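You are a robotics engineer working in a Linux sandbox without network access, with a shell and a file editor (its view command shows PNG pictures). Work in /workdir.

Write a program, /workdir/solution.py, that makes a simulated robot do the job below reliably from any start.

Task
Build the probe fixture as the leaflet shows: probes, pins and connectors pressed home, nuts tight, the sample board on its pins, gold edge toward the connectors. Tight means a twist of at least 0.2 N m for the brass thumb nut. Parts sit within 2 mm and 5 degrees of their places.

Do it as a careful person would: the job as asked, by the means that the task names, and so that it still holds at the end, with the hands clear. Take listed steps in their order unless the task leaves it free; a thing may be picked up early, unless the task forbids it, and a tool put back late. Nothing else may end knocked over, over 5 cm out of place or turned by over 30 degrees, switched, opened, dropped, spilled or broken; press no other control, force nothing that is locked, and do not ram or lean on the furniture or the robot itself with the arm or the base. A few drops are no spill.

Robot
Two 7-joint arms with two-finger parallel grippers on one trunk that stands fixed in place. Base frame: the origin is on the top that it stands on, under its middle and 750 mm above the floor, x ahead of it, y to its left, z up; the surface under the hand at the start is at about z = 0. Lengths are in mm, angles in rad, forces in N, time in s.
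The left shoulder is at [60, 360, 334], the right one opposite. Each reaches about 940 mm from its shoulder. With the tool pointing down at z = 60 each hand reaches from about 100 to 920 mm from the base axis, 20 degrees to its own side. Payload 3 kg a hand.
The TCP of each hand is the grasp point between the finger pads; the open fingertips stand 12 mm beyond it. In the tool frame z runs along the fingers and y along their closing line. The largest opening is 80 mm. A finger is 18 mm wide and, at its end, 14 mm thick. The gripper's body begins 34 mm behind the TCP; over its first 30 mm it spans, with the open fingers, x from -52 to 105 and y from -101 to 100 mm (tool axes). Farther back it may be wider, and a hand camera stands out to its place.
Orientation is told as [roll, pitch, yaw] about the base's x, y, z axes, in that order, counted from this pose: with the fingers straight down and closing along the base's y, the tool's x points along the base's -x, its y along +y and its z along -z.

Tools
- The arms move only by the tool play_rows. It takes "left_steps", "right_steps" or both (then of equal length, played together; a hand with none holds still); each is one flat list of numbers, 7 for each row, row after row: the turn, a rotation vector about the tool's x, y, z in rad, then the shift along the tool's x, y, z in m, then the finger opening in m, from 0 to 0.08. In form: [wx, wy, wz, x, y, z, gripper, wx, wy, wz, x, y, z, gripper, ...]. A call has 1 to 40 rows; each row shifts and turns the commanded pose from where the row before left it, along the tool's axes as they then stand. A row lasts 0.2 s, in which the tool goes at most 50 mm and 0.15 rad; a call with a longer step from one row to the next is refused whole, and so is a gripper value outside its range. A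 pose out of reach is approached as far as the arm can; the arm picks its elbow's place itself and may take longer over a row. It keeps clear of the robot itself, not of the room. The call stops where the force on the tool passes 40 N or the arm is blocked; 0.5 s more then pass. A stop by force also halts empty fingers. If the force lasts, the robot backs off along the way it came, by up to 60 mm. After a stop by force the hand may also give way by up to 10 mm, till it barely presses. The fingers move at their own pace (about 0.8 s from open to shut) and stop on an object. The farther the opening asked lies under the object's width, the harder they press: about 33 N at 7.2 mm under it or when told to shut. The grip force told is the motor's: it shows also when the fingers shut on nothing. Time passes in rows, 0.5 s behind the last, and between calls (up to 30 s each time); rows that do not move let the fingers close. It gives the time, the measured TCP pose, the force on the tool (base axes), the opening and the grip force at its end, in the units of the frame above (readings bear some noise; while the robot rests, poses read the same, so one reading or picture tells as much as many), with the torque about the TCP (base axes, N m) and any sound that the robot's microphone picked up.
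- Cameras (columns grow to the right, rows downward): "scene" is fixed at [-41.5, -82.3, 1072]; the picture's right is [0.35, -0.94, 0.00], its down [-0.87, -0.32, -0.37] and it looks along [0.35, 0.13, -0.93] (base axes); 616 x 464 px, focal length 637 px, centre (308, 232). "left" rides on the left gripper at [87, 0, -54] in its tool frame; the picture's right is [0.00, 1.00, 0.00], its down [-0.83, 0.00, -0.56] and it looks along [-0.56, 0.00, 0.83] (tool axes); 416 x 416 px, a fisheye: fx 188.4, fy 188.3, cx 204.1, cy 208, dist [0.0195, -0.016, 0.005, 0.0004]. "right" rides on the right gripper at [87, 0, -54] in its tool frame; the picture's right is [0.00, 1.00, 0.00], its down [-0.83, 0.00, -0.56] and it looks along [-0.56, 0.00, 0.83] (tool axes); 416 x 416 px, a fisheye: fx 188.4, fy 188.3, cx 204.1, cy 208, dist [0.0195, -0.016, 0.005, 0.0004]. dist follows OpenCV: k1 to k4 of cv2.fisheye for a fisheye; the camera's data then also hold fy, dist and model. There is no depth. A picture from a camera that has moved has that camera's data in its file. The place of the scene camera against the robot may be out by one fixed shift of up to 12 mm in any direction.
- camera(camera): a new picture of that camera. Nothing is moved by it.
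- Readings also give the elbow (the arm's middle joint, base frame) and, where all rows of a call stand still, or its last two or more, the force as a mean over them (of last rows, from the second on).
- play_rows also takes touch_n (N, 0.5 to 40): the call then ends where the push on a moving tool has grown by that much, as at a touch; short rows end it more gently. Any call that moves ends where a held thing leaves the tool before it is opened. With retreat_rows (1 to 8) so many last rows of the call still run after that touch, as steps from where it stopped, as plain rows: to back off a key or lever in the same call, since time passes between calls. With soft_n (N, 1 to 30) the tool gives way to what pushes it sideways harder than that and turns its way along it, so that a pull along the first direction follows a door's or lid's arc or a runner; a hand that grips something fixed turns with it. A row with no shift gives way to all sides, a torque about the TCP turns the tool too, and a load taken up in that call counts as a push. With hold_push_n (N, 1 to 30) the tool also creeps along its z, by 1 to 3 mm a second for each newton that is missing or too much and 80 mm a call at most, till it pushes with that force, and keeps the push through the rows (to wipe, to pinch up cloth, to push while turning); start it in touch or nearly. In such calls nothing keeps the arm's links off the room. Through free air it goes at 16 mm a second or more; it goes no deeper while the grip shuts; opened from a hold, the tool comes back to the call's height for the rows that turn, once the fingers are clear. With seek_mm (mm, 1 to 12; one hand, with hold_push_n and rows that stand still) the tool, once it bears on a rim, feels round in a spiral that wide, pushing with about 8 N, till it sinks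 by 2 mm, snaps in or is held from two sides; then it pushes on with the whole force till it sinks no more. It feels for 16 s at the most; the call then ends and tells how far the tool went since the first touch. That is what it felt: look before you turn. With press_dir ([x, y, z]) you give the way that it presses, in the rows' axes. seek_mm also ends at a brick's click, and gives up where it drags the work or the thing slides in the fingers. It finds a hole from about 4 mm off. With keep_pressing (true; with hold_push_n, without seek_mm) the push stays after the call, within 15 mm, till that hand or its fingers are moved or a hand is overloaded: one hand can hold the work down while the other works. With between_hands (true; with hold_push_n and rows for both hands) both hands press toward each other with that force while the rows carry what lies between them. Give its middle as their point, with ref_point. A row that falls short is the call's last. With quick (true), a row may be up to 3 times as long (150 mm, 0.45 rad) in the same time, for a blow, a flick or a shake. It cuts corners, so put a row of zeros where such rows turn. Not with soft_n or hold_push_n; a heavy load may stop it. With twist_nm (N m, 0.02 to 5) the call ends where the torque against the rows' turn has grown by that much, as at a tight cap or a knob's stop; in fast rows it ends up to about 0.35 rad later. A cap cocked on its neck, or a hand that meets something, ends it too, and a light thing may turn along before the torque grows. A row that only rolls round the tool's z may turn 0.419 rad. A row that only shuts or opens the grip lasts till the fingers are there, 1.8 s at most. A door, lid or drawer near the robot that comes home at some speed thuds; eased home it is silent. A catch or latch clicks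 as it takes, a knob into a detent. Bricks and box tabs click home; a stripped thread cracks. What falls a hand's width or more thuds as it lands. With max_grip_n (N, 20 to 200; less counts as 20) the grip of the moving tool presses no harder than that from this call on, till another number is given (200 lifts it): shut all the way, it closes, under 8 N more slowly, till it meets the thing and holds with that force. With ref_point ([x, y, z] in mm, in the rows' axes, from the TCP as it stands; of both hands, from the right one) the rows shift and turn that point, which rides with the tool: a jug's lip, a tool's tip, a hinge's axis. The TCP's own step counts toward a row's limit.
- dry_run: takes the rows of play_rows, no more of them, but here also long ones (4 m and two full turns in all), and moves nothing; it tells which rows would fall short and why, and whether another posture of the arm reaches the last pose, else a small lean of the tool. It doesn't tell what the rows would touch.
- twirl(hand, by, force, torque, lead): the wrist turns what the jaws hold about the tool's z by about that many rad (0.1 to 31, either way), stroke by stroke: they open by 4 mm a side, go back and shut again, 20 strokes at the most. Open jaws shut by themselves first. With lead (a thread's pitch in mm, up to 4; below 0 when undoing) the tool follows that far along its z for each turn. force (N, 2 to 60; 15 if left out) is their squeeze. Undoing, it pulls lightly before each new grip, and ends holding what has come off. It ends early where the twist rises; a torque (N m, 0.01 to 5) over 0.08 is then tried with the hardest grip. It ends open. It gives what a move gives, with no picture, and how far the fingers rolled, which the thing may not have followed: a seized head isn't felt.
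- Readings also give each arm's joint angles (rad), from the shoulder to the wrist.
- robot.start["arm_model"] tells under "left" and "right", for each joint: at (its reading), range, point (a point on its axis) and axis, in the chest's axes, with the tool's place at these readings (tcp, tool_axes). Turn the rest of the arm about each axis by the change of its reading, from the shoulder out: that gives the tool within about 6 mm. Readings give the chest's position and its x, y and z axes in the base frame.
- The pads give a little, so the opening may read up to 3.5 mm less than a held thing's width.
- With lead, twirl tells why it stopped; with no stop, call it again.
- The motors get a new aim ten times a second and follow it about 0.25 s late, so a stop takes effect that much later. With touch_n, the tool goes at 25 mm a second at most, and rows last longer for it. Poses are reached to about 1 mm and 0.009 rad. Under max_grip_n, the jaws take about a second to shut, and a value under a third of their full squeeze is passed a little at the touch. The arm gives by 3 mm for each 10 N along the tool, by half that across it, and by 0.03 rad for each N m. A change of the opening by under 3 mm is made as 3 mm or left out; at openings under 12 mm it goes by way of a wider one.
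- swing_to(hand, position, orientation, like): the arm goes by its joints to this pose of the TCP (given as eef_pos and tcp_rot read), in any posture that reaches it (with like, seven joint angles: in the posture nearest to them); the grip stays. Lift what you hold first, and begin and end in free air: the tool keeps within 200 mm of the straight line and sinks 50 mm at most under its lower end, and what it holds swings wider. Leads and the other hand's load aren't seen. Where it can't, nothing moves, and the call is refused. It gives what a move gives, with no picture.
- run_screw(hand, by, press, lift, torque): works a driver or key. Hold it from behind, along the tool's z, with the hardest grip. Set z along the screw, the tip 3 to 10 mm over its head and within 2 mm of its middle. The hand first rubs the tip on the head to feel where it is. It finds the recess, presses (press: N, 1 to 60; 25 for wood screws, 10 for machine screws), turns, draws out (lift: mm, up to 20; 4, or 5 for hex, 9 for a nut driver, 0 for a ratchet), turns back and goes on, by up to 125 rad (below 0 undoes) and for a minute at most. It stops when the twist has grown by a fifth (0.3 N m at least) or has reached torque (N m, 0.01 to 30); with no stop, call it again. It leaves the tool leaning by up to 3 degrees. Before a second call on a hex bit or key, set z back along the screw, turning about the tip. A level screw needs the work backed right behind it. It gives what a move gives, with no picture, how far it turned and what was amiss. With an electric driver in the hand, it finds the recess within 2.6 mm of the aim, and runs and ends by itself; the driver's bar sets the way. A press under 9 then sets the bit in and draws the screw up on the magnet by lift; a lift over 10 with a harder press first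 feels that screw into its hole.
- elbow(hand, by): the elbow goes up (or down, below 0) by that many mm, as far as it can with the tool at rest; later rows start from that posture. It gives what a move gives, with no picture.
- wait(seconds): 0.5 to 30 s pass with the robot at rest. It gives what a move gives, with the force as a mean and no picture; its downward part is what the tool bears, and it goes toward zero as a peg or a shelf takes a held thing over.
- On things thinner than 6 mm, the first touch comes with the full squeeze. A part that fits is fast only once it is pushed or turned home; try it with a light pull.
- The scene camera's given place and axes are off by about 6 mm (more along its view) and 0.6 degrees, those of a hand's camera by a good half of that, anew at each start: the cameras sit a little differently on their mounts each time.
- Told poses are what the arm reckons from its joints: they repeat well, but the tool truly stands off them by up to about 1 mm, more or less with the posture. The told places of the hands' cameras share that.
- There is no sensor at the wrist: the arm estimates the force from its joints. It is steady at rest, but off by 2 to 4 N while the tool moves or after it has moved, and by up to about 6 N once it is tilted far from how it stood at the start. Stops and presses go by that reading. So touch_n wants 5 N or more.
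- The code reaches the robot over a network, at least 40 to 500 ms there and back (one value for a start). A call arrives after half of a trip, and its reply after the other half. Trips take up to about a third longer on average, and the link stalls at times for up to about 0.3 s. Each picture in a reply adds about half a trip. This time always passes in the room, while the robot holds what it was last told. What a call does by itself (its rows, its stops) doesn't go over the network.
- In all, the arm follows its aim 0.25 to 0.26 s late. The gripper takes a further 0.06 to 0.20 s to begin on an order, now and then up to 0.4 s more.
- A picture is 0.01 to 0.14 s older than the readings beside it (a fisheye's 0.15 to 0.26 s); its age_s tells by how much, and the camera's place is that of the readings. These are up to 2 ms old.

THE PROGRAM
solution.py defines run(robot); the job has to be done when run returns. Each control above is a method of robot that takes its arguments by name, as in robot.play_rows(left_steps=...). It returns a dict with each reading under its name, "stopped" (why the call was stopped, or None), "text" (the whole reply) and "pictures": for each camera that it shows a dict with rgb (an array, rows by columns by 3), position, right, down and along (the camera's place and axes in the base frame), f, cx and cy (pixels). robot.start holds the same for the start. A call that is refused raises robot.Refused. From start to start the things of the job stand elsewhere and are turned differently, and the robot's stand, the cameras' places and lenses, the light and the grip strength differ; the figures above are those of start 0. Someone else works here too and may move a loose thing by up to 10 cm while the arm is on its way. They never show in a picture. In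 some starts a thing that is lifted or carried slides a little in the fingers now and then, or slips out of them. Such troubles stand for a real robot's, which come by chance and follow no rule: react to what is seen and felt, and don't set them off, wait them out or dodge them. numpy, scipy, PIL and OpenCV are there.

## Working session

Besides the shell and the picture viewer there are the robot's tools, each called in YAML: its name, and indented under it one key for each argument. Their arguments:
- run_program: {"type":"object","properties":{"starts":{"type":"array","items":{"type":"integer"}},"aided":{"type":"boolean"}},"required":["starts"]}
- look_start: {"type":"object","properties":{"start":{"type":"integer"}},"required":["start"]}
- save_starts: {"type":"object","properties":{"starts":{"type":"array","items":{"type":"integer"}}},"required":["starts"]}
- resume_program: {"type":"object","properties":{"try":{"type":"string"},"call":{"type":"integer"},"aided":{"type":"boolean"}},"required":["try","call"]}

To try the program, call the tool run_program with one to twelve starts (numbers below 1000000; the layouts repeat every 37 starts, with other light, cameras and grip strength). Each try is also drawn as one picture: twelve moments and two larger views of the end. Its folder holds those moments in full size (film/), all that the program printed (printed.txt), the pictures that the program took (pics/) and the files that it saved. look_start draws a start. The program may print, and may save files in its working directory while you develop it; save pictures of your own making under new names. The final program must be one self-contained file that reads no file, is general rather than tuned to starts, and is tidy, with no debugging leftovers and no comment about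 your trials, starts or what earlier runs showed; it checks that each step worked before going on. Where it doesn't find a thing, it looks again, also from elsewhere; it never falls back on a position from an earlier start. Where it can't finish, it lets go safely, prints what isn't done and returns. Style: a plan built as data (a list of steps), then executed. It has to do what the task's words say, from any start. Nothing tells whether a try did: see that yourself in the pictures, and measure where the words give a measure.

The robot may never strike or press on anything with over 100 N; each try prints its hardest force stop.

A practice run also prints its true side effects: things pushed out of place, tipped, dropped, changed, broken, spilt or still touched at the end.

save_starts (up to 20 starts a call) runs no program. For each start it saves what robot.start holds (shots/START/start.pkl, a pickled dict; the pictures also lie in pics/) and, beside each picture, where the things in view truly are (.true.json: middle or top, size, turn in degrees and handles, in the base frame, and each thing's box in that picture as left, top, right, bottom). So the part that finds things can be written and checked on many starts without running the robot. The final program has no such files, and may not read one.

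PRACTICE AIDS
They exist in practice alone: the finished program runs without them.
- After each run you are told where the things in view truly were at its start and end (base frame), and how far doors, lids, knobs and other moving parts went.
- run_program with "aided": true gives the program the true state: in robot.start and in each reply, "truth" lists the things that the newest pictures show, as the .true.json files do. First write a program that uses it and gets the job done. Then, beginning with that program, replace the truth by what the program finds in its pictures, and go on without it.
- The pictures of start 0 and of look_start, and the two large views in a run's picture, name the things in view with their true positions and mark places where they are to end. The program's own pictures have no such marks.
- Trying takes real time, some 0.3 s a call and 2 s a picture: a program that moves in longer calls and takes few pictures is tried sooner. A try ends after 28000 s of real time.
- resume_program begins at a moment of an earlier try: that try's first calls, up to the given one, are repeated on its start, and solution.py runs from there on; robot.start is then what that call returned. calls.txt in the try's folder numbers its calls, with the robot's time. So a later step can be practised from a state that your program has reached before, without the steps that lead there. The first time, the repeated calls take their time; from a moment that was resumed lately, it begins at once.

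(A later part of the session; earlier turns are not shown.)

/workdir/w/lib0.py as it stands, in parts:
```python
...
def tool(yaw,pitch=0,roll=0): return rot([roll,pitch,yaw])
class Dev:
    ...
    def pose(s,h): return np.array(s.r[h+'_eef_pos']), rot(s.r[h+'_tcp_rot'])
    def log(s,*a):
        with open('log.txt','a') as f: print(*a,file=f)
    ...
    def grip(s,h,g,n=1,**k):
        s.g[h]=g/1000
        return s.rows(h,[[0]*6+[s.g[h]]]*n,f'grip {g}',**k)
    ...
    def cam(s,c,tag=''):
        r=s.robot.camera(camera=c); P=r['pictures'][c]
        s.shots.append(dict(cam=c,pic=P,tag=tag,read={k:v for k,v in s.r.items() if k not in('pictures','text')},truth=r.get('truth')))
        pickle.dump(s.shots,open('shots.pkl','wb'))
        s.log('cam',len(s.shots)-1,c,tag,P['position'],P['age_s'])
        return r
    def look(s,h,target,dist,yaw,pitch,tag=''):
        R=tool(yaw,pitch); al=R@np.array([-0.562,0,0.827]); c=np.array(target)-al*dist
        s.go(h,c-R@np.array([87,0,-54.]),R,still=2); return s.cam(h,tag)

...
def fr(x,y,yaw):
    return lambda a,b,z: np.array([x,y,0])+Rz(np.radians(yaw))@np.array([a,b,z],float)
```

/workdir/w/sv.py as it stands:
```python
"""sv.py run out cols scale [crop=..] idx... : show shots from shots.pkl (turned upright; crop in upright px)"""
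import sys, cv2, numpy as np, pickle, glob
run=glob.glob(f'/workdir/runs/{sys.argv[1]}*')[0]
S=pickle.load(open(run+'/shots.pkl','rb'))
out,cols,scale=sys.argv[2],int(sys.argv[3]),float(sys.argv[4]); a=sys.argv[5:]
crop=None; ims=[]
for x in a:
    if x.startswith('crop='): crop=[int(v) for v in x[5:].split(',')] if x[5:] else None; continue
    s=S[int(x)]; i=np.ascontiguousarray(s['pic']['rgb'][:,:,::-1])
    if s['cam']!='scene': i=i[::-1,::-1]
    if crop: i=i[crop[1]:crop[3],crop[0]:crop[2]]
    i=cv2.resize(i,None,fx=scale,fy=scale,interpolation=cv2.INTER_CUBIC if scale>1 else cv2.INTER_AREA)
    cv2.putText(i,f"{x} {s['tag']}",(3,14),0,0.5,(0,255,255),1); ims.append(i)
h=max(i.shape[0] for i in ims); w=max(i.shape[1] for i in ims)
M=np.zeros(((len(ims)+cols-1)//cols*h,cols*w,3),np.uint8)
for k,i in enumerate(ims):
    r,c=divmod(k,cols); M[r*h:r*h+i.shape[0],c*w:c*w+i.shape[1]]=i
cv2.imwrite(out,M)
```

```bash
cd /workdir; cut -c1-260 runs/006_start0/log.txt | sed 's/ r=\[[^]]*\]//'
```

```text
go [400. 450. 300.] t=3.3 p=[401.3,449.8,300.3] F=[-0.5,-0.8,-1.3] o=79.9 g=0.1 
go [287. -56. 120.] t=6.5 p=[286.5,-55.9,119.5] F=[1.1,-0.8,1.0] o=29.9 g=0.1 
shift [0.3,0,0] t=7.5 p=[286.7,-55.9,119.6] F=[0.8,-0.9,1.2] o=29.9 g=0.1 
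shift [0.3,0,0] t=8.5 p=[287.7,-55.6,119.4] F=[-0.3,-0.1,1.9] o=29.9 g=0.0 
shift [0.3,0,0] t=9.5 p=[287.7,-55.6,119.5] F=[-0.4,-0.3,1.8] o=29.9 g=0.1 
shift [0.3,0,0] t=10.6 p=[288.2,-56.5,119.6] F=[-0.5,0.0,2.1] o=29.9 g=0.1 
shift [0.3,0,0] t=11.6 p=[288.1,-56.5,119.6] F=[-0.5,0.2,2.0] o=29.9 g=0.1 
shift [0.3,0,0] t=12.6 p=[288.7,-56.2,119.5] F=[-0.2,-0.2,1.7] o=29.9 g=0.1 
go [287.  -56.   68.5] t=13.8 p=[286.6,-56.1,68.7] F=[1.9,-0.1,1.9] o=29.9 g=0.1 
go [287.  -56.   33.5] t=15.2 p=[286.5,-56.1,33.3] F=[2.7,0.3,2.2] o=29.9 g=0.0 
fine [287.  -56.   33.5] t=16.3 p=[287.3,-55.6,33.6] F=[0.9,1.0,1.2] o=29.9 g=0.0 
fine [287.  -56.   33.5] t=17.3 p=[287.5,-55.5,33.6] F=[0.7,1.0,0.7] o=29.9 g=0.1 
fine [287.  -56.   33.5] t=18.3 p=[286.8,-57.0,33.6] F=[2.6,1.0,1.4] o=29.9 g=0.1 
grip 0 t=19.7 p=[286.5,-56.6,33.7] F=[0.3,2.2,2.1] o=9.9 g=32.6 
go [287.  -56.   53.5] t=21.1 p=[287.2,-56.5,52.7] F=[1.4,1.4,0.4] o=9.9 g=33.2 
go [287. -56. 125.] t=22.5 p=[287.1,-55.2,125.6] F=[1.2,0.0,1.3] o=9.9 g=33.2 
--- put [0, 0, 0] steps
go [290.  121.9 125. ] t=24.3 p=[290.6,121.6,124.5] F=[2.4,1.5,-0.6] o=9.9 g=33.1 
go [290.  121.9  76.5] t=25.7 p=[289.2,121.9,76.1] F=[0.6,-0.1,3.1] o=9.9 g=33.5 
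fine [290.  121.9  76.5] t=26.7 p=[290.4,122.3,77.7] F=[0.4,-0.6,1.0] o=9.9 g=33.2 
fine [290.  121.9  76.5] t=27.7 p=[289.2,121.7,75.6] F=[0.3,0.8,1.1] o=9.9 g=32.5 
fine [290.  121.9  76.5] t=28.7 p=[290.2,122.1,76.8] F=[0.2,0.2,2.1] o=9.9 g=32.8 
cam 0 right hover [224.1  65.5 130.1] 0.174
shift [0,0,-20] t=31.1 p=[290.9,122.6,70.3] F=[0.6,0.8,1.7] o=9.9 g=33.2 stopped in row 5 (right hand): the force on the tool changed by as much as was asked; the commanded pose now lies on the row's line,as far along as the tool got
   | stopped in row 5 (right hand): the force on the tool changed by as much as was asked; the commanded pose now lies on the row's line, as far along as the tool got
shift [0,0,0] t=33.5 p=[290.7,122.5,70.3] F=[-1.2,0.5,8.6] o=9.9 g=33.2 
shift [0,0,0] t=35.9 p=[290.6,122.7,70.2] F=[0.0,-0.8,15.5] o=9.9 g=32.7 
shift [0,0,0] t=38.3 p=[291.8,123.7,69.3] F=[1.7,-3.1,24.7] o=9.9 g=33.5 
cam 1 right in [225.2  66.9 121.8] 0.178
wait t=40.1 p=[291.8,123.7,69.3] F=[1.6,-3.2,24.5] o=9.9 g=32.8 
shift [0,0,2] t=41.3 p=[292.1,124.0,69.2] F=[2.7,-2.3,22.6] o=9.9 g=33.2 
shift [0,0,2] t=42.5 p=[292.1,124.0,69.2] F=[2.9,-1.1,17.9] o=9.9 g=32.9 
grip 20 t=44.2 p=[292.0,124.0,69.1] F=[1.9,-0.1,1.0] o=19.7 g=0.1 
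go [290.  121.9 125. ] t=45.7 p=[288.1,119.8,118.6] F=[0.2,2.1,0.6] o=19.7 g=0.1 
go [ 283.7 -156.    68.5] t=48.2 p=[282.6,-155.8,68.0] F=[1.2,1.2,1.4] o=29.9 g=0.1 
go [ 283.7 -156.    33.5] t=49.7 p=[284.8,-156.3,33.5] F=[0.9,0.7,1.1] o=29.9 g=0.1 
fine [ 283.7 -156.    33.5] t=50.7 p=[283.5,-155.8,33.9] F=[1.5,0.2,1.9] o=29.9 g=0.1 
fine [ 283.7 -156.    33.5] t=51.7 p=[283.6,-155.6,33.7] F=[1.8,-1.0,1.6] o=29.9 g=0.1 
fine [ 283.7 -156.    33.5] t=52.7 p=[283.4,-156.4,33.8] F=[2.0,1.2,0.4] o=29.9 g=0.3 
grip 0 t=54.1 p=[283.2,-156.3,33.8] F=[1.0,2.2,0.5] o=9.9 g=33.5 
go [ 283.7 -156.    53.5] t=55.6 p=[283.8,-156.1,52.5] F=[1.8,2.0,0.3] o=9.9 g=33.2 
go [ 283.7 -156.   125. ] t=57.2 p=[283.8,-155.9,125.5] F=[2.9,0.5,0.0] o=9.9 g=33.6 
--- put [1, 0, 0] hold
go [294.7  88.2 125. ] t=59.4 p=[295.0,89.2,125.5] F=[-0.2,-0.2,1.3] o=9.9 g=33.0 
go [295.7  88.2  76.5] t=60.6 p=[296.2,87.5,75.9] F=[0.8,-0.7,0.3] o=9.9 g=32.9 
fine [295.7  88.2  76.5] t=61.7 p=[295.3,88.4,77.4] F=[2.0,0.0,1.3] o=9.9 g=33.2 
fine [295.7  88.2  76.5] t=62.7 p=[295.4,88.2,76.1] F=[1.8,0.3,1.1] o=9.9 g=32.7 
fine [295.7  88.2  76.5] t=63.7 p=[296.3,88.7,76.3] F=[1.7,0.4,0.6] o=9.9 g=33.2 
cam 2 right hover [230.2  32.1 129.7] 0.177
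shift [0,0,-20] t=65.9 p=[296.6,88.6,70.5] F=[1.8,0.2,4.1] o=9.9 g=33.1 stopped in row 4 (right hand): the force on the tool changed by as much as was asked; the commanded pose now lies on the row's line,as far along as the tool got
   | stopped in row 4 (right hand): the force on the tool changed by as much as was asked; the commanded pose now lies on the row's line, as far along as the tool got
shift [0,0,0] t=68.7 p=[296.6,88.9,70.4] F=[0.8,-2.0,18.2] o=9.9 g=33.3 
cam 3 right in [230.3  32.2 123.5] 0.172
wait t=70.5 p=[296.7,89.0,70.4] F=[0.9,-1.9,18.0] o=9.9 g=33.0 
shift [0,0,2] t=71.7 p=[296.5,88.7,70.2] F=[2.0,0.4,10.1] o=9.9 g=32.4 
shift [0,0,2] t=72.9 p=[296.0,87.9,70.0] F=[2.4,1.5,3.2] o=9.9 g=33.0 
grip 20 t=74.1 p=[295.7,86.9,68.5] F=[1.2,-0.6,-0.8] o=19.7 g=0.1 
go [294.7  88.2 125. ] t=75.6 p=[294.8,88.7,124.9] F=[2.0,1.5,1.1] o=19.7 g=0.0 
go [ 237.7 -154.5   68.5] t=78.2 p=[236.2,-155.4,69.2] F=[2.4,1.3,0.4] o=29.9 g=0.0 
go [ 237.7 -154.5   33.5] t=80.2 p=[238.1,-153.6,33.8] F=[1.8,0.3,1.1] o=29.9 g=0.1 
fine [ 237.7 -154.5   33.5] t=81.2 p=[237.8,-154.7,33.7] F=[1.4,-0.8,0.1] o=29.9 g=0.1 
grip 0 t=82.9 p=[237.5,-154.4,33.6] F=[0.8,-0.8,0.2] o=9.9 g=33.3 
go [ 237.7 -154.5   53.5] t=84.3 p=[238.3,-154.4,53.3] F=[2.5,0.4,0.5] o=9.9 g=32.8 
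go [ 237.7 -154.5  125. ] t=85.8 p=[237.1,-154.9,124.6] F=[1.0,-0.4,1.4] o=9.9 g=33.3 
--- put [0, 2, 0] seek
go [345.4 129.7 125. ] t=88.3 p=[346.0,129.8,125.1] F=[1.0,0.9,1.5] o=9.9 g=33.1 
go [345.4 131.7  76.5] t=89.5 p=[345.8,131.0,76.7] F=[1.4,0.8,0.6] o=9.9 g=33.1 
fine [345.4 131.7  76.5] t=90.5 p=[345.5,132.3,76.6] F=[1.2,-0.2,1.2] o=9.9 g=33.3 
fine [345.4 131.7  76.5] t=91.5 p=[345.1,132.4,76.5] F=[1.4,-0.5,2.0] o=9.9 g=33.4 
fine [345.4 131.7  76.5] t=92.5 p=[344.3,131.1,76.7] F=[1.6,0.6,1.4] o=9.9 g=33.5 
cam 4 right hover [278.4  73.6 129.2] 0.184
shift [0,0,-20] t=94.7 p=[345.1,130.5,70.1] F=[0.7,-1.1,1.3] o=9.9 g=32.9 stopped in row 4 (right hand): the force on the tool changed by as much as was asked; the commanded pose now lies on the row's line,as far along as the tool got
   | stopped in row 4 (right hand): the force on the tool changed by as much as was asked; the commanded pose now lies on the row's line, as far along as the tool got
shift [0,0,0] t=98.5 p=[344.9,130.3,60.5] F=[2.0,1.0,4.1] o=9.9 g=33.1 stopped in row 5 (right hand): it sank and bears again,or is held from two sides; the commanded pose is now the measured one
   | the right tool went since the first touch: [-0.2, -0.3, -6.7] | heard: snap | stopped in row 5 (right hand): it sank and bears again, or is held from two sides; the commanded pose is now the measured one
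cam 5 right in [278.6  72.6 112.7] 0.179
wait t=100.3 p=[344.9,130.3,60.5] F=[2.2,1.1,3.6] o=9.9 g=33.5 
shift [0,0,2] t=101.5 p=[344.9,130.2,60.5] F=[3.3,2.2,-2.5] o=9.9 g=33.2 
shift [0,0,2] t=102.8 p=[344.8,130.4,62.2] F=[2.8,2.2,-4.1] o=9.9 g=32.9 
grip 20 t=104.5 p=[344.8,130.4,62.2] F=[2.0,1.6,2.1] o=19.7 g=0.1 
go [345.4 129.7 125. ] t=106.1 p=[345.1,129.1,126.9] F=[2.3,-0.8,0.2] o=19.7 g=0.1 
go [ 285.3 -106.    68.5] t=108.5 p=[285.1,-106.0,69.8] F=[0.6,2.5,1.5] o=29.9 g=0.0 
go [ 285.3 -106.    33.5] t=109.9 p=[285.7,-105.7,33.4] F=[3.4,0.6,1.2] o=29.9 g=0.1 
fine [ 285.3 -106.    33.5] t=110.9 p=[285.6,-105.9,33.5] F=[2.8,-0.1,1.3] o=29.9 g=0.0 
fine [ 285.3 -106.    33.5] t=111.9 p=[284.5,-106.0,33.5] F=[1.1,0.1,2.2] o=29.9 g=0.0 
fine [ 285.3 -106.    33.5] t=113.0 p=[285.7,-105.8,33.0] F=[0.9,1.2,1.5] o=29.9 g=0.0 
grip 0 t=114.2 p=[285.7,-105.8,32.9] F=[0.9,1.1,1.6] o=9.9 g=32.9 
go [ 285.3 -106.    53.5] t=115.6 p=[284.9,-106.4,53.7] F=[3.2,0.3,-0.4] o=9.9 g=32.8 
go [ 285.3 -106.   125. ] t=116.8 p=[286.5,-105.9,125.4] F=[0.8,0.8,0.3] o=9.9 g=32.9 
--- put [0, -1.5, 0] hold
go [317.7 125.8 125. ] t=118.8 p=[318.7,125.2,123.5] F=[1.4,0.5,1.8] o=9.9 g=32.8 
go [317.7 124.3  76.5] t=120.1 p=[317.5,124.9,76.7] F=[2.1,-0.7,3.2] o=9.9 g=32.8 
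fine [317.7 124.3  76.5] t=121.1 p=[317.7,124.7,76.9] F=[2.0,-0.7,2.9] o=9.9 g=32.8 
fine [317.7 124.3  76.5] t=122.1 p=[318.2,123.6,76.9] F=[1.8,0.2,2.8] o=9.9 g=33.3 
fine [317.7 124.3  76.5] t=123.1 p=[317.3,124.0,76.1] F=[0.6,0.7,1.3] o=9.9 g=33.2 
cam 6 right hover [250.9  66.9 129. ] 0.165
shift [0,0,-20] t=125.3 p=[317.3,124.3,70.4] F=[1.4,-0.4,0.9] o=9.9 g=33.5 stopped in row 4 (right hand): the force on the tool changed by as much as was asked; the commanded pose now lies on the row's line,as far along as the tool got
   | stopped in row 4 (right hand): the force on the tool changed by as much as was asked; the commanded pose now lies on the row's line, as far along as the tool got
shift [0,0,0] t=128.1 p=[318.0,125.1,70.0] F=[0.4,-0.9,20.1] o=9.9 g=33.3 
cam 7 right in [251.5  67.8 122.2] 0.18
wait t=129.9 p=[318.0,125.2,70.0] F=[0.4,-0.9,20.0] o=9.9 g=33.3 
shift [0,0,2] t=131.1 p=[317.8,125.6,69.9] F=[2.7,2.7,14.1] o=9.9 g=33.0 
shift [0,0,2] t=132.3 p=[317.6,125.4,70.0] F=[3.5,3.2,9.0] o=9.9 g=32.6 
grip 20 t=134.0 p=[317.5,125.2,69.9] F=[1.2,0.1,1.2] o=19.7 g=0.1 
go [317.7 125.8 125. ] t=135.4 p=[316.9,123.9,122.3] F=[0.6,-0.5,1.5] o=19.7 g=0.0 
go [ 282.1 -205.9   80. ] t=138.2 p=[281.9,-205.2,79.4] F=[1.5,0.9,0.9] o=29.9 g=0.1 
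go [ 282.1 -205.9   45. ] t=139.6 p=[282.5,-205.7,45.1] F=[0.6,-0.5,2.5] o=29.9 g=0.0 
fine [ 282.1 -205.9   45. ] t=140.6 p=[282.5,-205.7,45.0] F=[0.7,-0.4,2.4] o=29.9 g=0.0 
fine [ 282.1 -205.9   45. ] t=141.6 p=[281.6,-206.2,44.8] F=[1.2,-0.1,2.7] o=29.9 g=0.1 
fine [ 282.1 -205.9   45. ] t=142.7 p=[282.5,-205.8,44.9] F=[1.5,1.0,2.4] o=29.9 g=0.0 
grip 0 t=144.2 p=[282.4,-205.7,44.9] F=[1.5,0.9,2.5] o=11.2 g=32.8 
go [ 282.1 -205.9   65. ] t=145.9 p=[282.1,-206.3,65.2] F=[0.6,1.3,-0.5] o=11.2 g=33.0 
go [ 282.1 -205.9  125. ] t=147.4 p=[281.8,-206.3,124.6] F=[0.9,1.1,0.7] o=11.2 g=33.1 
--- put [0, 0, 0] steps
go [264.6 101.2 125. ] t=149.9 p=[264.8,101.7,125.7] F=[1.7,0.9,0.2] o=11.2 g=33.0 
go [264.6 101.2  88. ] t=150.9 p=[264.4,100.6,87.6] F=[2.4,-0.3,1.5] o=11.2 g=32.7 
fine [264.6 101.2  88. ] t=152.0 p=[264.7,101.0,88.0] F=[2.1,-0.6,0.3] o=11.2 g=32.9 
cam 8 right hover [198.8  44.2 141.8] 0.159
shift [0,0,-20] t=154.5 p=[264.3,102.1,78.0] F=[2.5,0.4,0.0] o=11.2 g=33.0 stopped in row 6 (right hand): the force on the tool changed by as much as was asked; the commanded pose now lies on the row's line,as far along as the tool got
   | stopped in row 6 (right hand): the force on the tool changed by as much as was asked; the commanded pose now lies on the row's line, as far along as the tool got
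shift [0,0,0] t=156.9 p=[264.4,102.0,77.5] F=[0.0,-0.3,9.6] o=11.2 g=32.6 
shift [0,0,0] t=159.3 p=[264.5,102.2,74.0] F=[-1.7,0.0,10.4] o=11.2 g=32.7 
shift [0,0,0] t=161.8 p=[264.8,102.5,71.8] F=[-4.3,-3.3,24.2] o=11.2 g=32.8 
   | heard: snap
cam 9 right in [199.1  45.4 125.2] 0.175
wait t=163.5 p=[264.9,102.6,71.8] F=[-4.1,-2.9,23.8] o=11.2 g=32.8 
shift [0,0,2] t=164.8 p=[265.0,102.7,71.8] F=[-3.5,-2.5,19.1] o=11.2 g=33.1 
shift [0,0,2] t=166.0 p=[264.9,102.6,71.8] F=[0.0,0.1,12.8] o=11.2 g=32.6 
grip 20 t=167.8 p=[265.0,102.6,71.8] F=[1.5,-0.7,2.1] o=20.1 g=0.0 
go [264.6 101.2 125. ] t=169.2 p=[264.4,99.6,121.2] F=[0.6,0.9,1.3] o=20.1 g=0.0 
cam 10 right end [198.5  42.7 174.1] 0.168
```

```bash
cd /workdir; python3 w/sv.py 006 w/m.png 4 4.5 crop=160,90,260,200 0 1 2 3 4 5 8 9
```

```text
(no output)
```

View /workdir/w/m.png

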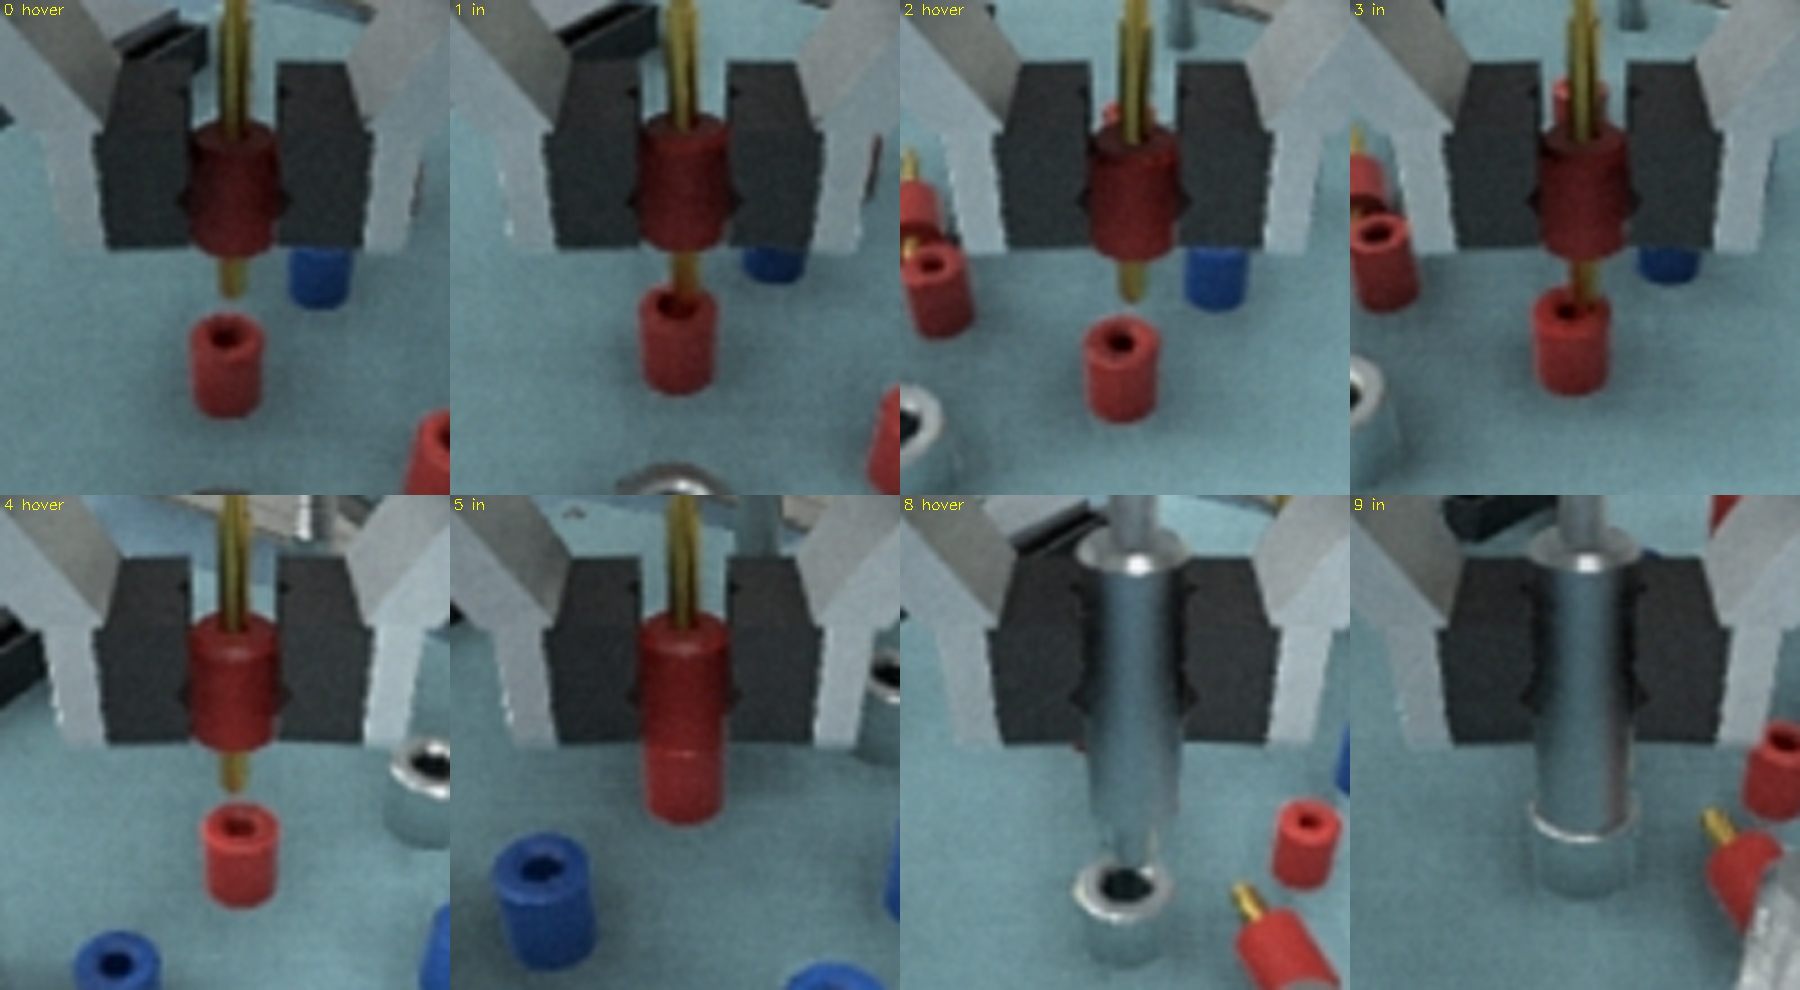

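```bash
cd /workdir
cat > w/arm1.py <<'E'
from lib0 import *
class D2(Dev):
    """keeps track of the commanded pose"""
    def __init__(s,robot):
        super().__init__(robot); s.aim={h:s.pose(h) for h in s.g}; s.doubt={h:1. for h in s.g}
    def go(s,h,p,Rb=None,g=None,step=45,still=0,tag='go',**k):
        p0,Ra=s.aim[h]; p=np.array(p,float)
        if Rb is None: Rb=Ra
        if g is not None: s.g[h]=g/1000
        rv=Rot.from_matrix(Ra.T@Rb).as_rotvec()
        n=int(max(1,np.ceil(np.linalg.norm(p-p0)/step),np.ceil(np.linalg.norm(rv)/0.14)))
        rows=[];R=Ra
        for i in range(n):
            rows.append(list(rv/n)+list(R.T@(p-p0)/n/1000)+[s.g[h]]); R=R@Rot.from_rotvec(rv/n).as_matrix()
        rows+=[[0]*6+[s.g[h]]]*still
        r=s.rows(h,rows,f'{tag} {np.round(p,1)}',**k); m,Rm=s.pose(h)
        if r['stopped'] or 'hold_push_n' in k or 'soft_n' in k: s.aim[h]=(m,Rm); s.doubt[h]=9.
        else:
            w=s.doubt[h]/(s.doubt[h]+.4); s.doubt[h]=s.doubt[h]*(1-w)+.002
            s.aim[h]=(p+w*(m-p),Rb@Rot.from_rotvec(w*Rot.from_matrix(Rb.T@Rm).as_rotvec()).as_matrix())
        return r
    def by(s,h,d,**k): return s.go(h,s.aim[h][0]+d,**k)
    def push(s,h,f,n=5,**k): return s.go(h,s.aim[h][0],still=n-1,tag=f'push{f}{k}',hold_push_n=f,**k)
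    def call(s,h,name,**k):
        r=super().call(h,name,**k)
        if name!='wait': s.aim[h]=s.pose(h); s.doubt[h]=9.
        return r
E
sed -i 's/ex=\[l for l in r\[.text.\].split(.\\n.) if not l.startswith((/ex=[l for l in r["text"].split("\\n") if not l.startswith(("stopped",/' w/lib0.py; grep -n "ex=" w/lib0.py
cat > solution.py <<'E'
import sys; sys.path.insert(0,'/workdir/w')
from arm1 import *
def run(robot):
    d=D2(robot); h='right'
    T=fr(262.35,-105.24,-1.85); B=fr(317.27,128.76,-172.0); Z=np.array([0,0,1.]); yb=np.radians(-172)
    d.go('left',[400,450,300])
    def pick(p,R,g):
        p=np.array(p,float)
        d.go(h,[p[0],p[1],140],R,g=g); d.go(h,p+Z*30,R); d.go(h,p,R,step=12); d.cam(h,'grasp')
        d.grip(h,0); d.go(h,p+Z*20,R,step=8); d.go(h,[p[0],p[1],140],R)
    def put(p,R,f,g,up=16,seek=3):
        d.log('--- put')
        d.go(h,[p[0],p[1],140],R); d.go(h,p+Z*up,R,step=20); d.cam(h,'hover')
        d.go(h,p-Z*2,R,step=3,touch_n=6)
        d.push(h,f,seek_mm=seek); d.cam(h,'in')
        d.grip(h,g); d.by(h,Z*60,step=20)
    R=tool(0.7)
    pick(T(23,50,33.5),R,30); put(B(28,3,60.5),R,18,20)
    pick(T(23,0,33.5),R,30); put(B(0,3,60.5),R,18,20)
    pick(T(23,-100,45),R,30); put(B(56,20,72),R,26,20)
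    pick(T(-23,-100,45),R,30); put(B(-56,20,72),R,26,20)
    # grey connector: closing across its thickness
    pick([423.5,-89.6,36],tool(np.radians(-92+180)),30); put(B(-45,-66,61),tool(yb+np.pi),26,24)
    pick([441.5,-203.5,32],tool(np.radians(-167+180)),30); put(B(45,-66,61),tool(yb+np.pi),26,24)
    R=tool(0.7)
    for p,q in (((377.6,-108.6),(86,58)),((375.6,-158.6),(86,-18)),((412.6,-135.6),(-86,58)),((398.6,-227.8),(-86,-18))):
        pick([*p,37],R,30); d.log('--- spacer')
        d.go(h,B(*q,140),R); d.go(h,B(*q,115),R,step=20); d.cam(h,'hover')
        r=d.go(h,B(*q,67),R,step=5,touch_n=6)
        if r['stopped']: d.push(h,8,seek_mm=3)
        d.cam(h,'in'); d.grip(h,26); d.by(h,Z*60,step=20)
    d.look(h,B(0,0,40),230,0.3,0.2,'done')
E
```

```text
18:        ex=[l for l in r["text"].split("\n") if not l.startswith(("stopped",'clock','left_','right_','chest','left joints','right joints'))]
```

run_program:
  starts: [0]

```text
start 0: the program ran to its end; ended at 260 s after 151 calls; force stops 1, the hardest at 40 N; side effects: none; picture: runs/007_start0/film.png
truly, at the start (base frame, mm): fixture base middle [316.0, 130.0, 40.0], turned -172.0 degrees; white spacer middle [412.0, -135.0, 22.0], turned 73.0 degrees; white spacer middle [377.0, -108.0, 22.0], turned -92.0 degrees; white spacer middle [375.0, -158.0, 22.0], turned -92.0 degrees; white spacer middle [398.0, -227.0, 22.0], turned -39.0 degrees; guide plate middle [403.0, 441.0, 25.0], turned -176.0 degrees; green sample board middle [332.0, 311.0, 28.0], turned 6.0 degrees; red probe middle [237.0, -153.0, 32.0], turned -92.0 degrees; blue probe middle [240.0, -53.0, 32.0], turned -92.0 degrees; red probe middle [283.0, -155.0, 32.0], turned -92.0 degrees; blue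 probe middle [239.0, -103.0, 32.0], turned -92.0 degrees; blue probe middle [285.0, -105.0, 32.0], turned -92.0 degrees; red probe middle [286.0, -55.0, 32.0], turned -92.0 degrees; locating pin middle [235.0, -203.0, 38.0], turned -92.0 degrees; locating pin middle [281.0, -205.0, 38.0], turned -92.0 degrees; grey connector middle [423.0, -89.0, 25.0], turned -92.0 degrees
truly, at the end (base frame, mm): fixture base middle [316.0, 130.0, 40.0], turned -172.0 degrees; white spacer middle [409.0, 84.0, 49.0], turned 73.0 degrees; white spacer middle [239.0, 60.0, 49.0], turned -94.0 degrees; white spacer middle [228.0, 135.0, 49.0], turned -93.0 degrees; white spacer middle [398.0, 160.0, 49.0], turned -40.0 degrees; guide plate middle [403.0, 441.0, 25.0], turned -176.0 degrees; green sample board middle [332.0, 311.0, 28.0], turned 6.0 degrees; red probe middle [237.0, -153.0, 32.0], turned -92.0 degrees; blue probe middle [240.0, -53.0, 32.0], turned -92.0 degrees; red probe middle [283.0, -155.0, 32.0], turned -92.0 degrees; blue probe middle [239.0, -103.0, 32.0], turned -92.0 degrees; blue probe middle [316.0, 127.0, 59.0], turned -93.0 degrees; red probe middle [289.0, 123.0, 59.0], turned -93.0 degrees; locating pin middle [235.0, -203.0, 38.0], turned -92.0 degrees; locating pin middle [263.0, 102.0, 65.0], turned -93.0 degrees; grey connector middle [352.0, 202.0, 51.0], turned -172.0 degrees
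```

```bash
cd /workdir; cut -c1-230 runs/007_start0/log.txt | sed 's/ r=\[[^]]*\]//; s/; the commanded.*//; s/stopped in row//; s/(right hand)://' | grep -v '^go.*[0-9] $' ; python3 w/sv.py 007 w/m.png 6 2.5 crop=150,80,270,215 $(seq 6 29)
```

```text
cam 0 right grasp [ 221.3 -112.4   86.5] 0.16
grip 0 t=10.4 p=[287.2,-55.8,33.1] F=[-0.8,-0.1,2.7] o=9.9 g=33.3 
--- put
cam 1 right hover [224.5  64.6 129.9] 0.176
go [290.  121.9  58.5] t=19.1 p=[289.9,122.4,66.2] F=[0.6,0.2,2.0] o=9.9 g=33.0  7  the force on the tool changed by as much as was asked
push18{'seek_mm': 3} [289.9 122.4  66.2] t=23.1 p=[289.8,122.7,59.6] F=[1.3,1.2,1.9] o=9.9 g=32.9  5  it sank and bears again,or is held from two sides
   | the right tool went since the first touch: [-0.1, 0.3, -5.4] | heard: snap
cam 2 right in [223.6  65.7 112.7] 0.172
grip 20 t=25.0 p=[289.8,122.7,59.5] F=[1.7,0.9,1.6] o=19.7 g=0.0 
cam 3 right grasp [ 219.3 -162.8   87.4] 0.155
grip 0 t=33.0 p=[285.0,-106.0,33.5] F=[1.9,0.2,1.5] o=9.9 g=32.5 
--- put
cam 4 right hover [251.7  68.8 129.8] 0.165
go [317.7 125.8  58.5] t=41.6 p=[317.2,126.1,69.8] F=[1.1,-0.6,2.3] o=9.9 g=32.7  4  the force on the tool changed by as much as was asked
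push18{'seek_mm': 3} [317.2 126.1  69.8] t=45.4 p=[316.8,126.4,60.3] F=[1.2,-0.7,2.1] o=9.9 g=33.0  5  it sank and bears again,or is held from two sides
   | the right tool went since the first touch: [-0.2, 0.1, -6.4] | heard: snap
cam 5 right in [250.8  69.  113.1] 0.177
grip 20 t=47.1 p=[316.7,126.4,60.2] F=[0.8,-0.4,1.5] o=19.7 g=0.1 
cam 6 right grasp [ 215.8 -262.1   98.8] 0.16
grip 0 t=55.9 p=[282.2,-205.5,45.4] F=[0.4,-0.4,2.5] o=11.2 g=32.9 
--- put
cam 7 right hover [198.9  44.7 140.9] 0.17
go [264.6 101.2  70. ] t=64.4 p=[264.5,102.2,81.9] F=[-3.0,1.5,1.7] o=11.2 g=32.8  4  the force on the tool changed by as much as was asked
push26{'seek_mm': 3} [264.5 102.2  81.9] t=68.2 p=[264.1,102.2,72.5] F=[0.2,0.6,2.2] o=11.2 g=32.9  5  it sank and bears again,or is held from two sides
   | the right tool went since the first touch: [-0.2, 0.3, -7.3] | heard: snap
cam 8 right in [197.9  45.5 125.5] 0.168
grip 20 t=70.4 p=[264.1,102.2,72.4] F=[0.9,0.2,1.8] o=20.1 g=0.0 
   | right hand out of reach, approached as far as the arm can: row 7 (row 7: joint 4 at its end (1 is at the shoulder); short by 32.0 mm and 0.0 rad)
   | right hand out of reach, approached as far as the arm can: row 1 (row 1: joint 4 at its end (1 is at the shoulder); short by 21.0 mm and 0.0 rad)
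cam 9 right grasp [ 172.5 -241.6  133.8] 0.162
grip 0 t=80.0 p=[238.5,-184.7,80.1] F=[2.5,-0.1,3.2] o=0.0 g=25.0 
   | right hand out of reach, approached as far as the arm can: row 1 (row 1: joint 4 at its end (1 is at the shoulder); short by 3.0 mm and 0.0 rad)
   | right hand out of reach, approached as far as the arm can: row 1 (row 1: joint 4 at its end (1 is at the shoulder); short by 32.0 mm and 0.0 rad)
--- put
cam 10 right hover [312.9  74.4 112.5] 0.172
go [375.5 116.7  70. ] t=88.0 p=[378.5,130.9,58.6] F=[0.6,0.1,4.6] o=0.0 g=25.3  2  the force on the tool changed by as much as was asked
push26{'seek_mm': 3} [378.5 130.9  58.6] t=105.2 p=[373.1,130.3,58.7] F=[5.3,2.0,7.9] o=0.0 g=24.7 
   | the right tool went since the first touch: [-5.4, -0.6, 0.0]
cam 11 right in [303.9  77.6 112.1] 0.155
grip 20 t=107.3 p=[373.5,130.0,58.7] F=[2.0,0.3,1.8] o=20.1 g=0.1  1  the force on the tool passed its limit at 40 N (the readings are from after the stop)
   | stops so far: 1, the hardest at 40 N
   | stops so far: 1, the hardest at 40 N
   | stops so far: 1, the hardest at 40 N
   | stops so far: 1, the hardest at 40 N
   | stops so far: 1, the hardest at 40 N
cam 12 right grasp [ 421.  -176.8   89. ] 0.158
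grip 0 t=115.5 p=[423.6,-89.2,36.1] F=[1.5,-0.2,1.8] o=12.2 g=33.2 
   | stops so far: 1, the hardest at 40 N
   | stops so far: 1, the hardest at 40 N
   | stops so far: 1, the hardest at 40 N
--- put
   | stops so far: 1, the hardest at 40 N
   | stops so far: 1, the hardest at 40 N
cam 13 right hover [267.9 188.  129.7] 0.161
go [352.6 200.4  59. ] t=124.9 p=[353.8,201.4,70.0] F=[1.0,0.3,3.0] o=12.2 g=32.6  5  the force on the tool changed by as much as was asked
   | stops so far: 1, the hardest at 40 N
push26{'seek_mm': 3} [353.8 201.4  70. ] t=128.7 p=[353.5,201.3,62.1] F=[1.5,2.4,3.9] o=12.2 g=32.9  5  it sank and bears again,or is held from two sides
   | the right tool went since the first touch: [-0.7, -0.2, -7.2] | heard: snap | stops so far: 1, the hardest at 40 N
cam 14 right in [267.5 188.1 115.2] 0.183
grip 24 t=130.4 p=[353.5,201.2,62.0] F=[1.7,1.8,2.7] o=24.1 g=0.0 
   | stops so far: 1, the hardest at 40 N
   | stops so far: 1, the hardest at 40 N
   | stops so far: 1, the hardest at 40 N
   | stops so far: 1, the hardest at 40 N
   | stops so far: 1, the hardest at 40 N
cam 15 right grasp [ 357.5 -224.1   85.1] 0.177
grip 0 t=139.2 p=[441.6,-203.9,31.8] F=[1.3,-0.1,2.3] o=12.2 g=33.4 
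   | stops so far: 1, the hardest at 40 N
   | stops so far: 1, the hardest at 40 N
   | stops so far: 1, the hardest at 40 N
--- put
   | stops so far: 1, the hardest at 40 N
   | stops so far: 1, the hardest at 40 N
cam 16 right hover [178.2 174.9 130.1] 0.173
go [263.5 187.9  59. ] t=149.0 p=[264.1,189.0,68.3] F=[2.0,-0.1,3.0] o=12.2 g=32.7  6  the force on the tool changed by as much as was asked
   | stops so far: 1, the hardest at 40 N
push26{'seek_mm': 3} [264.1 189.   68.3] t=153.1 p=[263.9,189.0,62.0] F=[3.4,1.0,2.9] o=12.2 g=33.1  5  it sank and bears again,or is held from two sides
   | the right tool went since the first touch: [0.2, 0.1, -6.2] | heard: snap | stops so far: 1, the hardest at 40 N
cam 17 right in [178.4 175.9 115.5] 0.179
grip 24 t=154.8 p=[263.9,188.9,61.9] F=[3.6,0.8,2.5] o=24.1 g=0.0 
   | stops so far: 1, the hardest at 40 N
   | stops so far: 1, the hardest at 40 N
   | stops so far: 1, the hardest at 40 N
   | stops so far: 1, the hardest at 40 N
   | stops so far: 1, the hardest at 40 N
cam 18 right grasp [ 311.7 -165.2   90.3] 0.169
grip 0 t=163.2 p=[377.9,-108.3,37.0] F=[0.3,0.1,1.1] o=16.0 g=33.2 
   | stops so far: 1, the hardest at 40 N
   | stops so far: 1, the hardest at 40 N
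   | stops so far: 1, the hardest at 40 N
--- spacer
   | stops so far: 1, the hardest at 40 N
   | stops so far: 1, the hardest at 40 N
cam 19 right hover [174.1   3.  168.6] 0.185
   | stops so far: 1, the hardest at 40 N
cam 20 right in [174.4   3.  120.1] 0.162
grip 26 t=174.0 p=[240.0,60.1,66.7] F=[0.9,0.6,3.5] o=26.2 g=0.1 
   | stops so far: 1, the hardest at 40 N
   | stops so far: 1, the hardest at 40 N
   | stops so far: 1, the hardest at 40 N
   | stops so far: 1, the hardest at 40 N
   | stops so far: 1, the hardest at 40 N
cam 21 right grasp [ 309.2 -215.3   90.7] 0.166
grip 0 t=182.4 p=[375.5,-158.5,37.5] F=[0.7,1.5,1.6] o=16.0 g=33.2 
   | stops so far: 1, the hardest at 40 N
   | stops so far: 1, the hardest at 40 N
   | stops so far: 1, the hardest at 40 N
--- spacer
   | stops so far: 1, the hardest at 40 N
   | stops so far: 1, the hardest at 40 N
cam 22 right hover [164.1  78.2 169. ] 0.172
go [229.6 134.6  67. ] t=192.8 p=[229.5,135.0,108.2] F=[2.1,0.0,0.3] o=16.0 g=33.5  3  the force on the tool changed by as much as was asked
   | stops so far: 1, the hardest at 40 N
push8{'seek_mm': 3} [229.5 135.  108.2] t=201.6 p=[229.3,134.9,64.5] F=[2.7,1.3,1.4] o=16.0 g=33.1  5  it sank and bears again,or is held from two sides
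   | the right tool went since the first touch: [-0.5, -0.6, 0.0] | stops so far: 1, the hardest at 40 N
cam 23 right in [163.   77.9 117.5] 0.16
grip 26 t=203.3 p=[229.2,134.9,64.4] F=[2.1,-0.3,1.1] o=26.2 g=0.1 
   | stops so far: 1, the hardest at 40 N
   | stops so far: 1, the hardest at 40 N
   | stops so far: 1, the hardest at 40 N
   | stops so far: 1, the hardest at 40 N
   | stops so far: 1, the hardest at 40 N
cam 24 right grasp [ 346.8 -192.6   90.2] 0.179
grip 0 t=212.1 p=[412.8,-135.8,36.9] F=[0.5,0.7,2.7] o=16.7 g=33.7 
   | stops so far: 1, the hardest at 40 N
   | stops so far: 1, the hardest at 40 N
   | stops so far: 1, the hardest at 40 N
--- spacer
   | stops so far: 1, the hardest at 40 N
   | stops so far: 1, the hardest at 40 N
cam 25 right hover [344.3  27.3 168.1] 0.159
   | stops so far: 1, the hardest at 40 N
cam 26 right in [344.5  27.2 119.7] 0.18
grip 26 t=222.9 p=[410.4,83.7,66.5] F=[0.9,-0.5,2.1] o=25.8 g=0.2 
   | stops so far: 1, the hardest at 40 N
   | stops so far: 1, the hardest at 40 N
   | stops so far: 1, the hardest at 40 N
   | stops so far: 1, the hardest at 40 N
   | stops so far: 1, the hardest at 40 N
cam 27 right grasp [ 332.7 -283.5   91.2] 0.17
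grip 0 t=231.8 p=[398.7,-227.0,37.6] F=[2.0,-0.7,1.5] o=16.7 g=33.3 
   | stops so far: 1, the hardest at 40 N
   | stops so far: 1, the hardest at 40 N
   | stops so far: 1, the hardest at 40 N
--- spacer
   | stops so far: 1, the hardest at 40 N
   | stops so far: 1, the hardest at 40 N
cam 28 right hover [335.2 101.3 169.6] 0.183
go [399.9 158.6  67. ] t=242.0 p=[401.6,158.0,109.2] F=[1.7,0.2,2.9] o=16.7 g=33.1  3  the force on the tool changed by as much as was asked
   | stops so far: 1, the hardest at 40 N
push8{'seek_mm': 3} [401.6 158.  109.2] t=253.1 p=[399.9,160.6,64.4] F=[3.5,-1.9,3.4] o=16.7 g=33.1  5  it sank and bears again,or is held from two sides
   | the right tool went since the first touch: [-0.8, 1.0, 0.0] | stops so far: 1, the hardest at 40 N
cam 29 right in [333.5 104.9 117.8] 0.172
grip 26 t=255.6 p=[399.8,161.7,63.1] F=[2.1,-0.6,2.1] o=25.8 g=0.0 
   | stops so far: 1, the hardest at 40 N
   | stops so far: 1, the hardest at 40 N
   | stops so far: 1, the hardest at 40 N
cam 30 right done [232.9 101.8 251.8] 0.17
```

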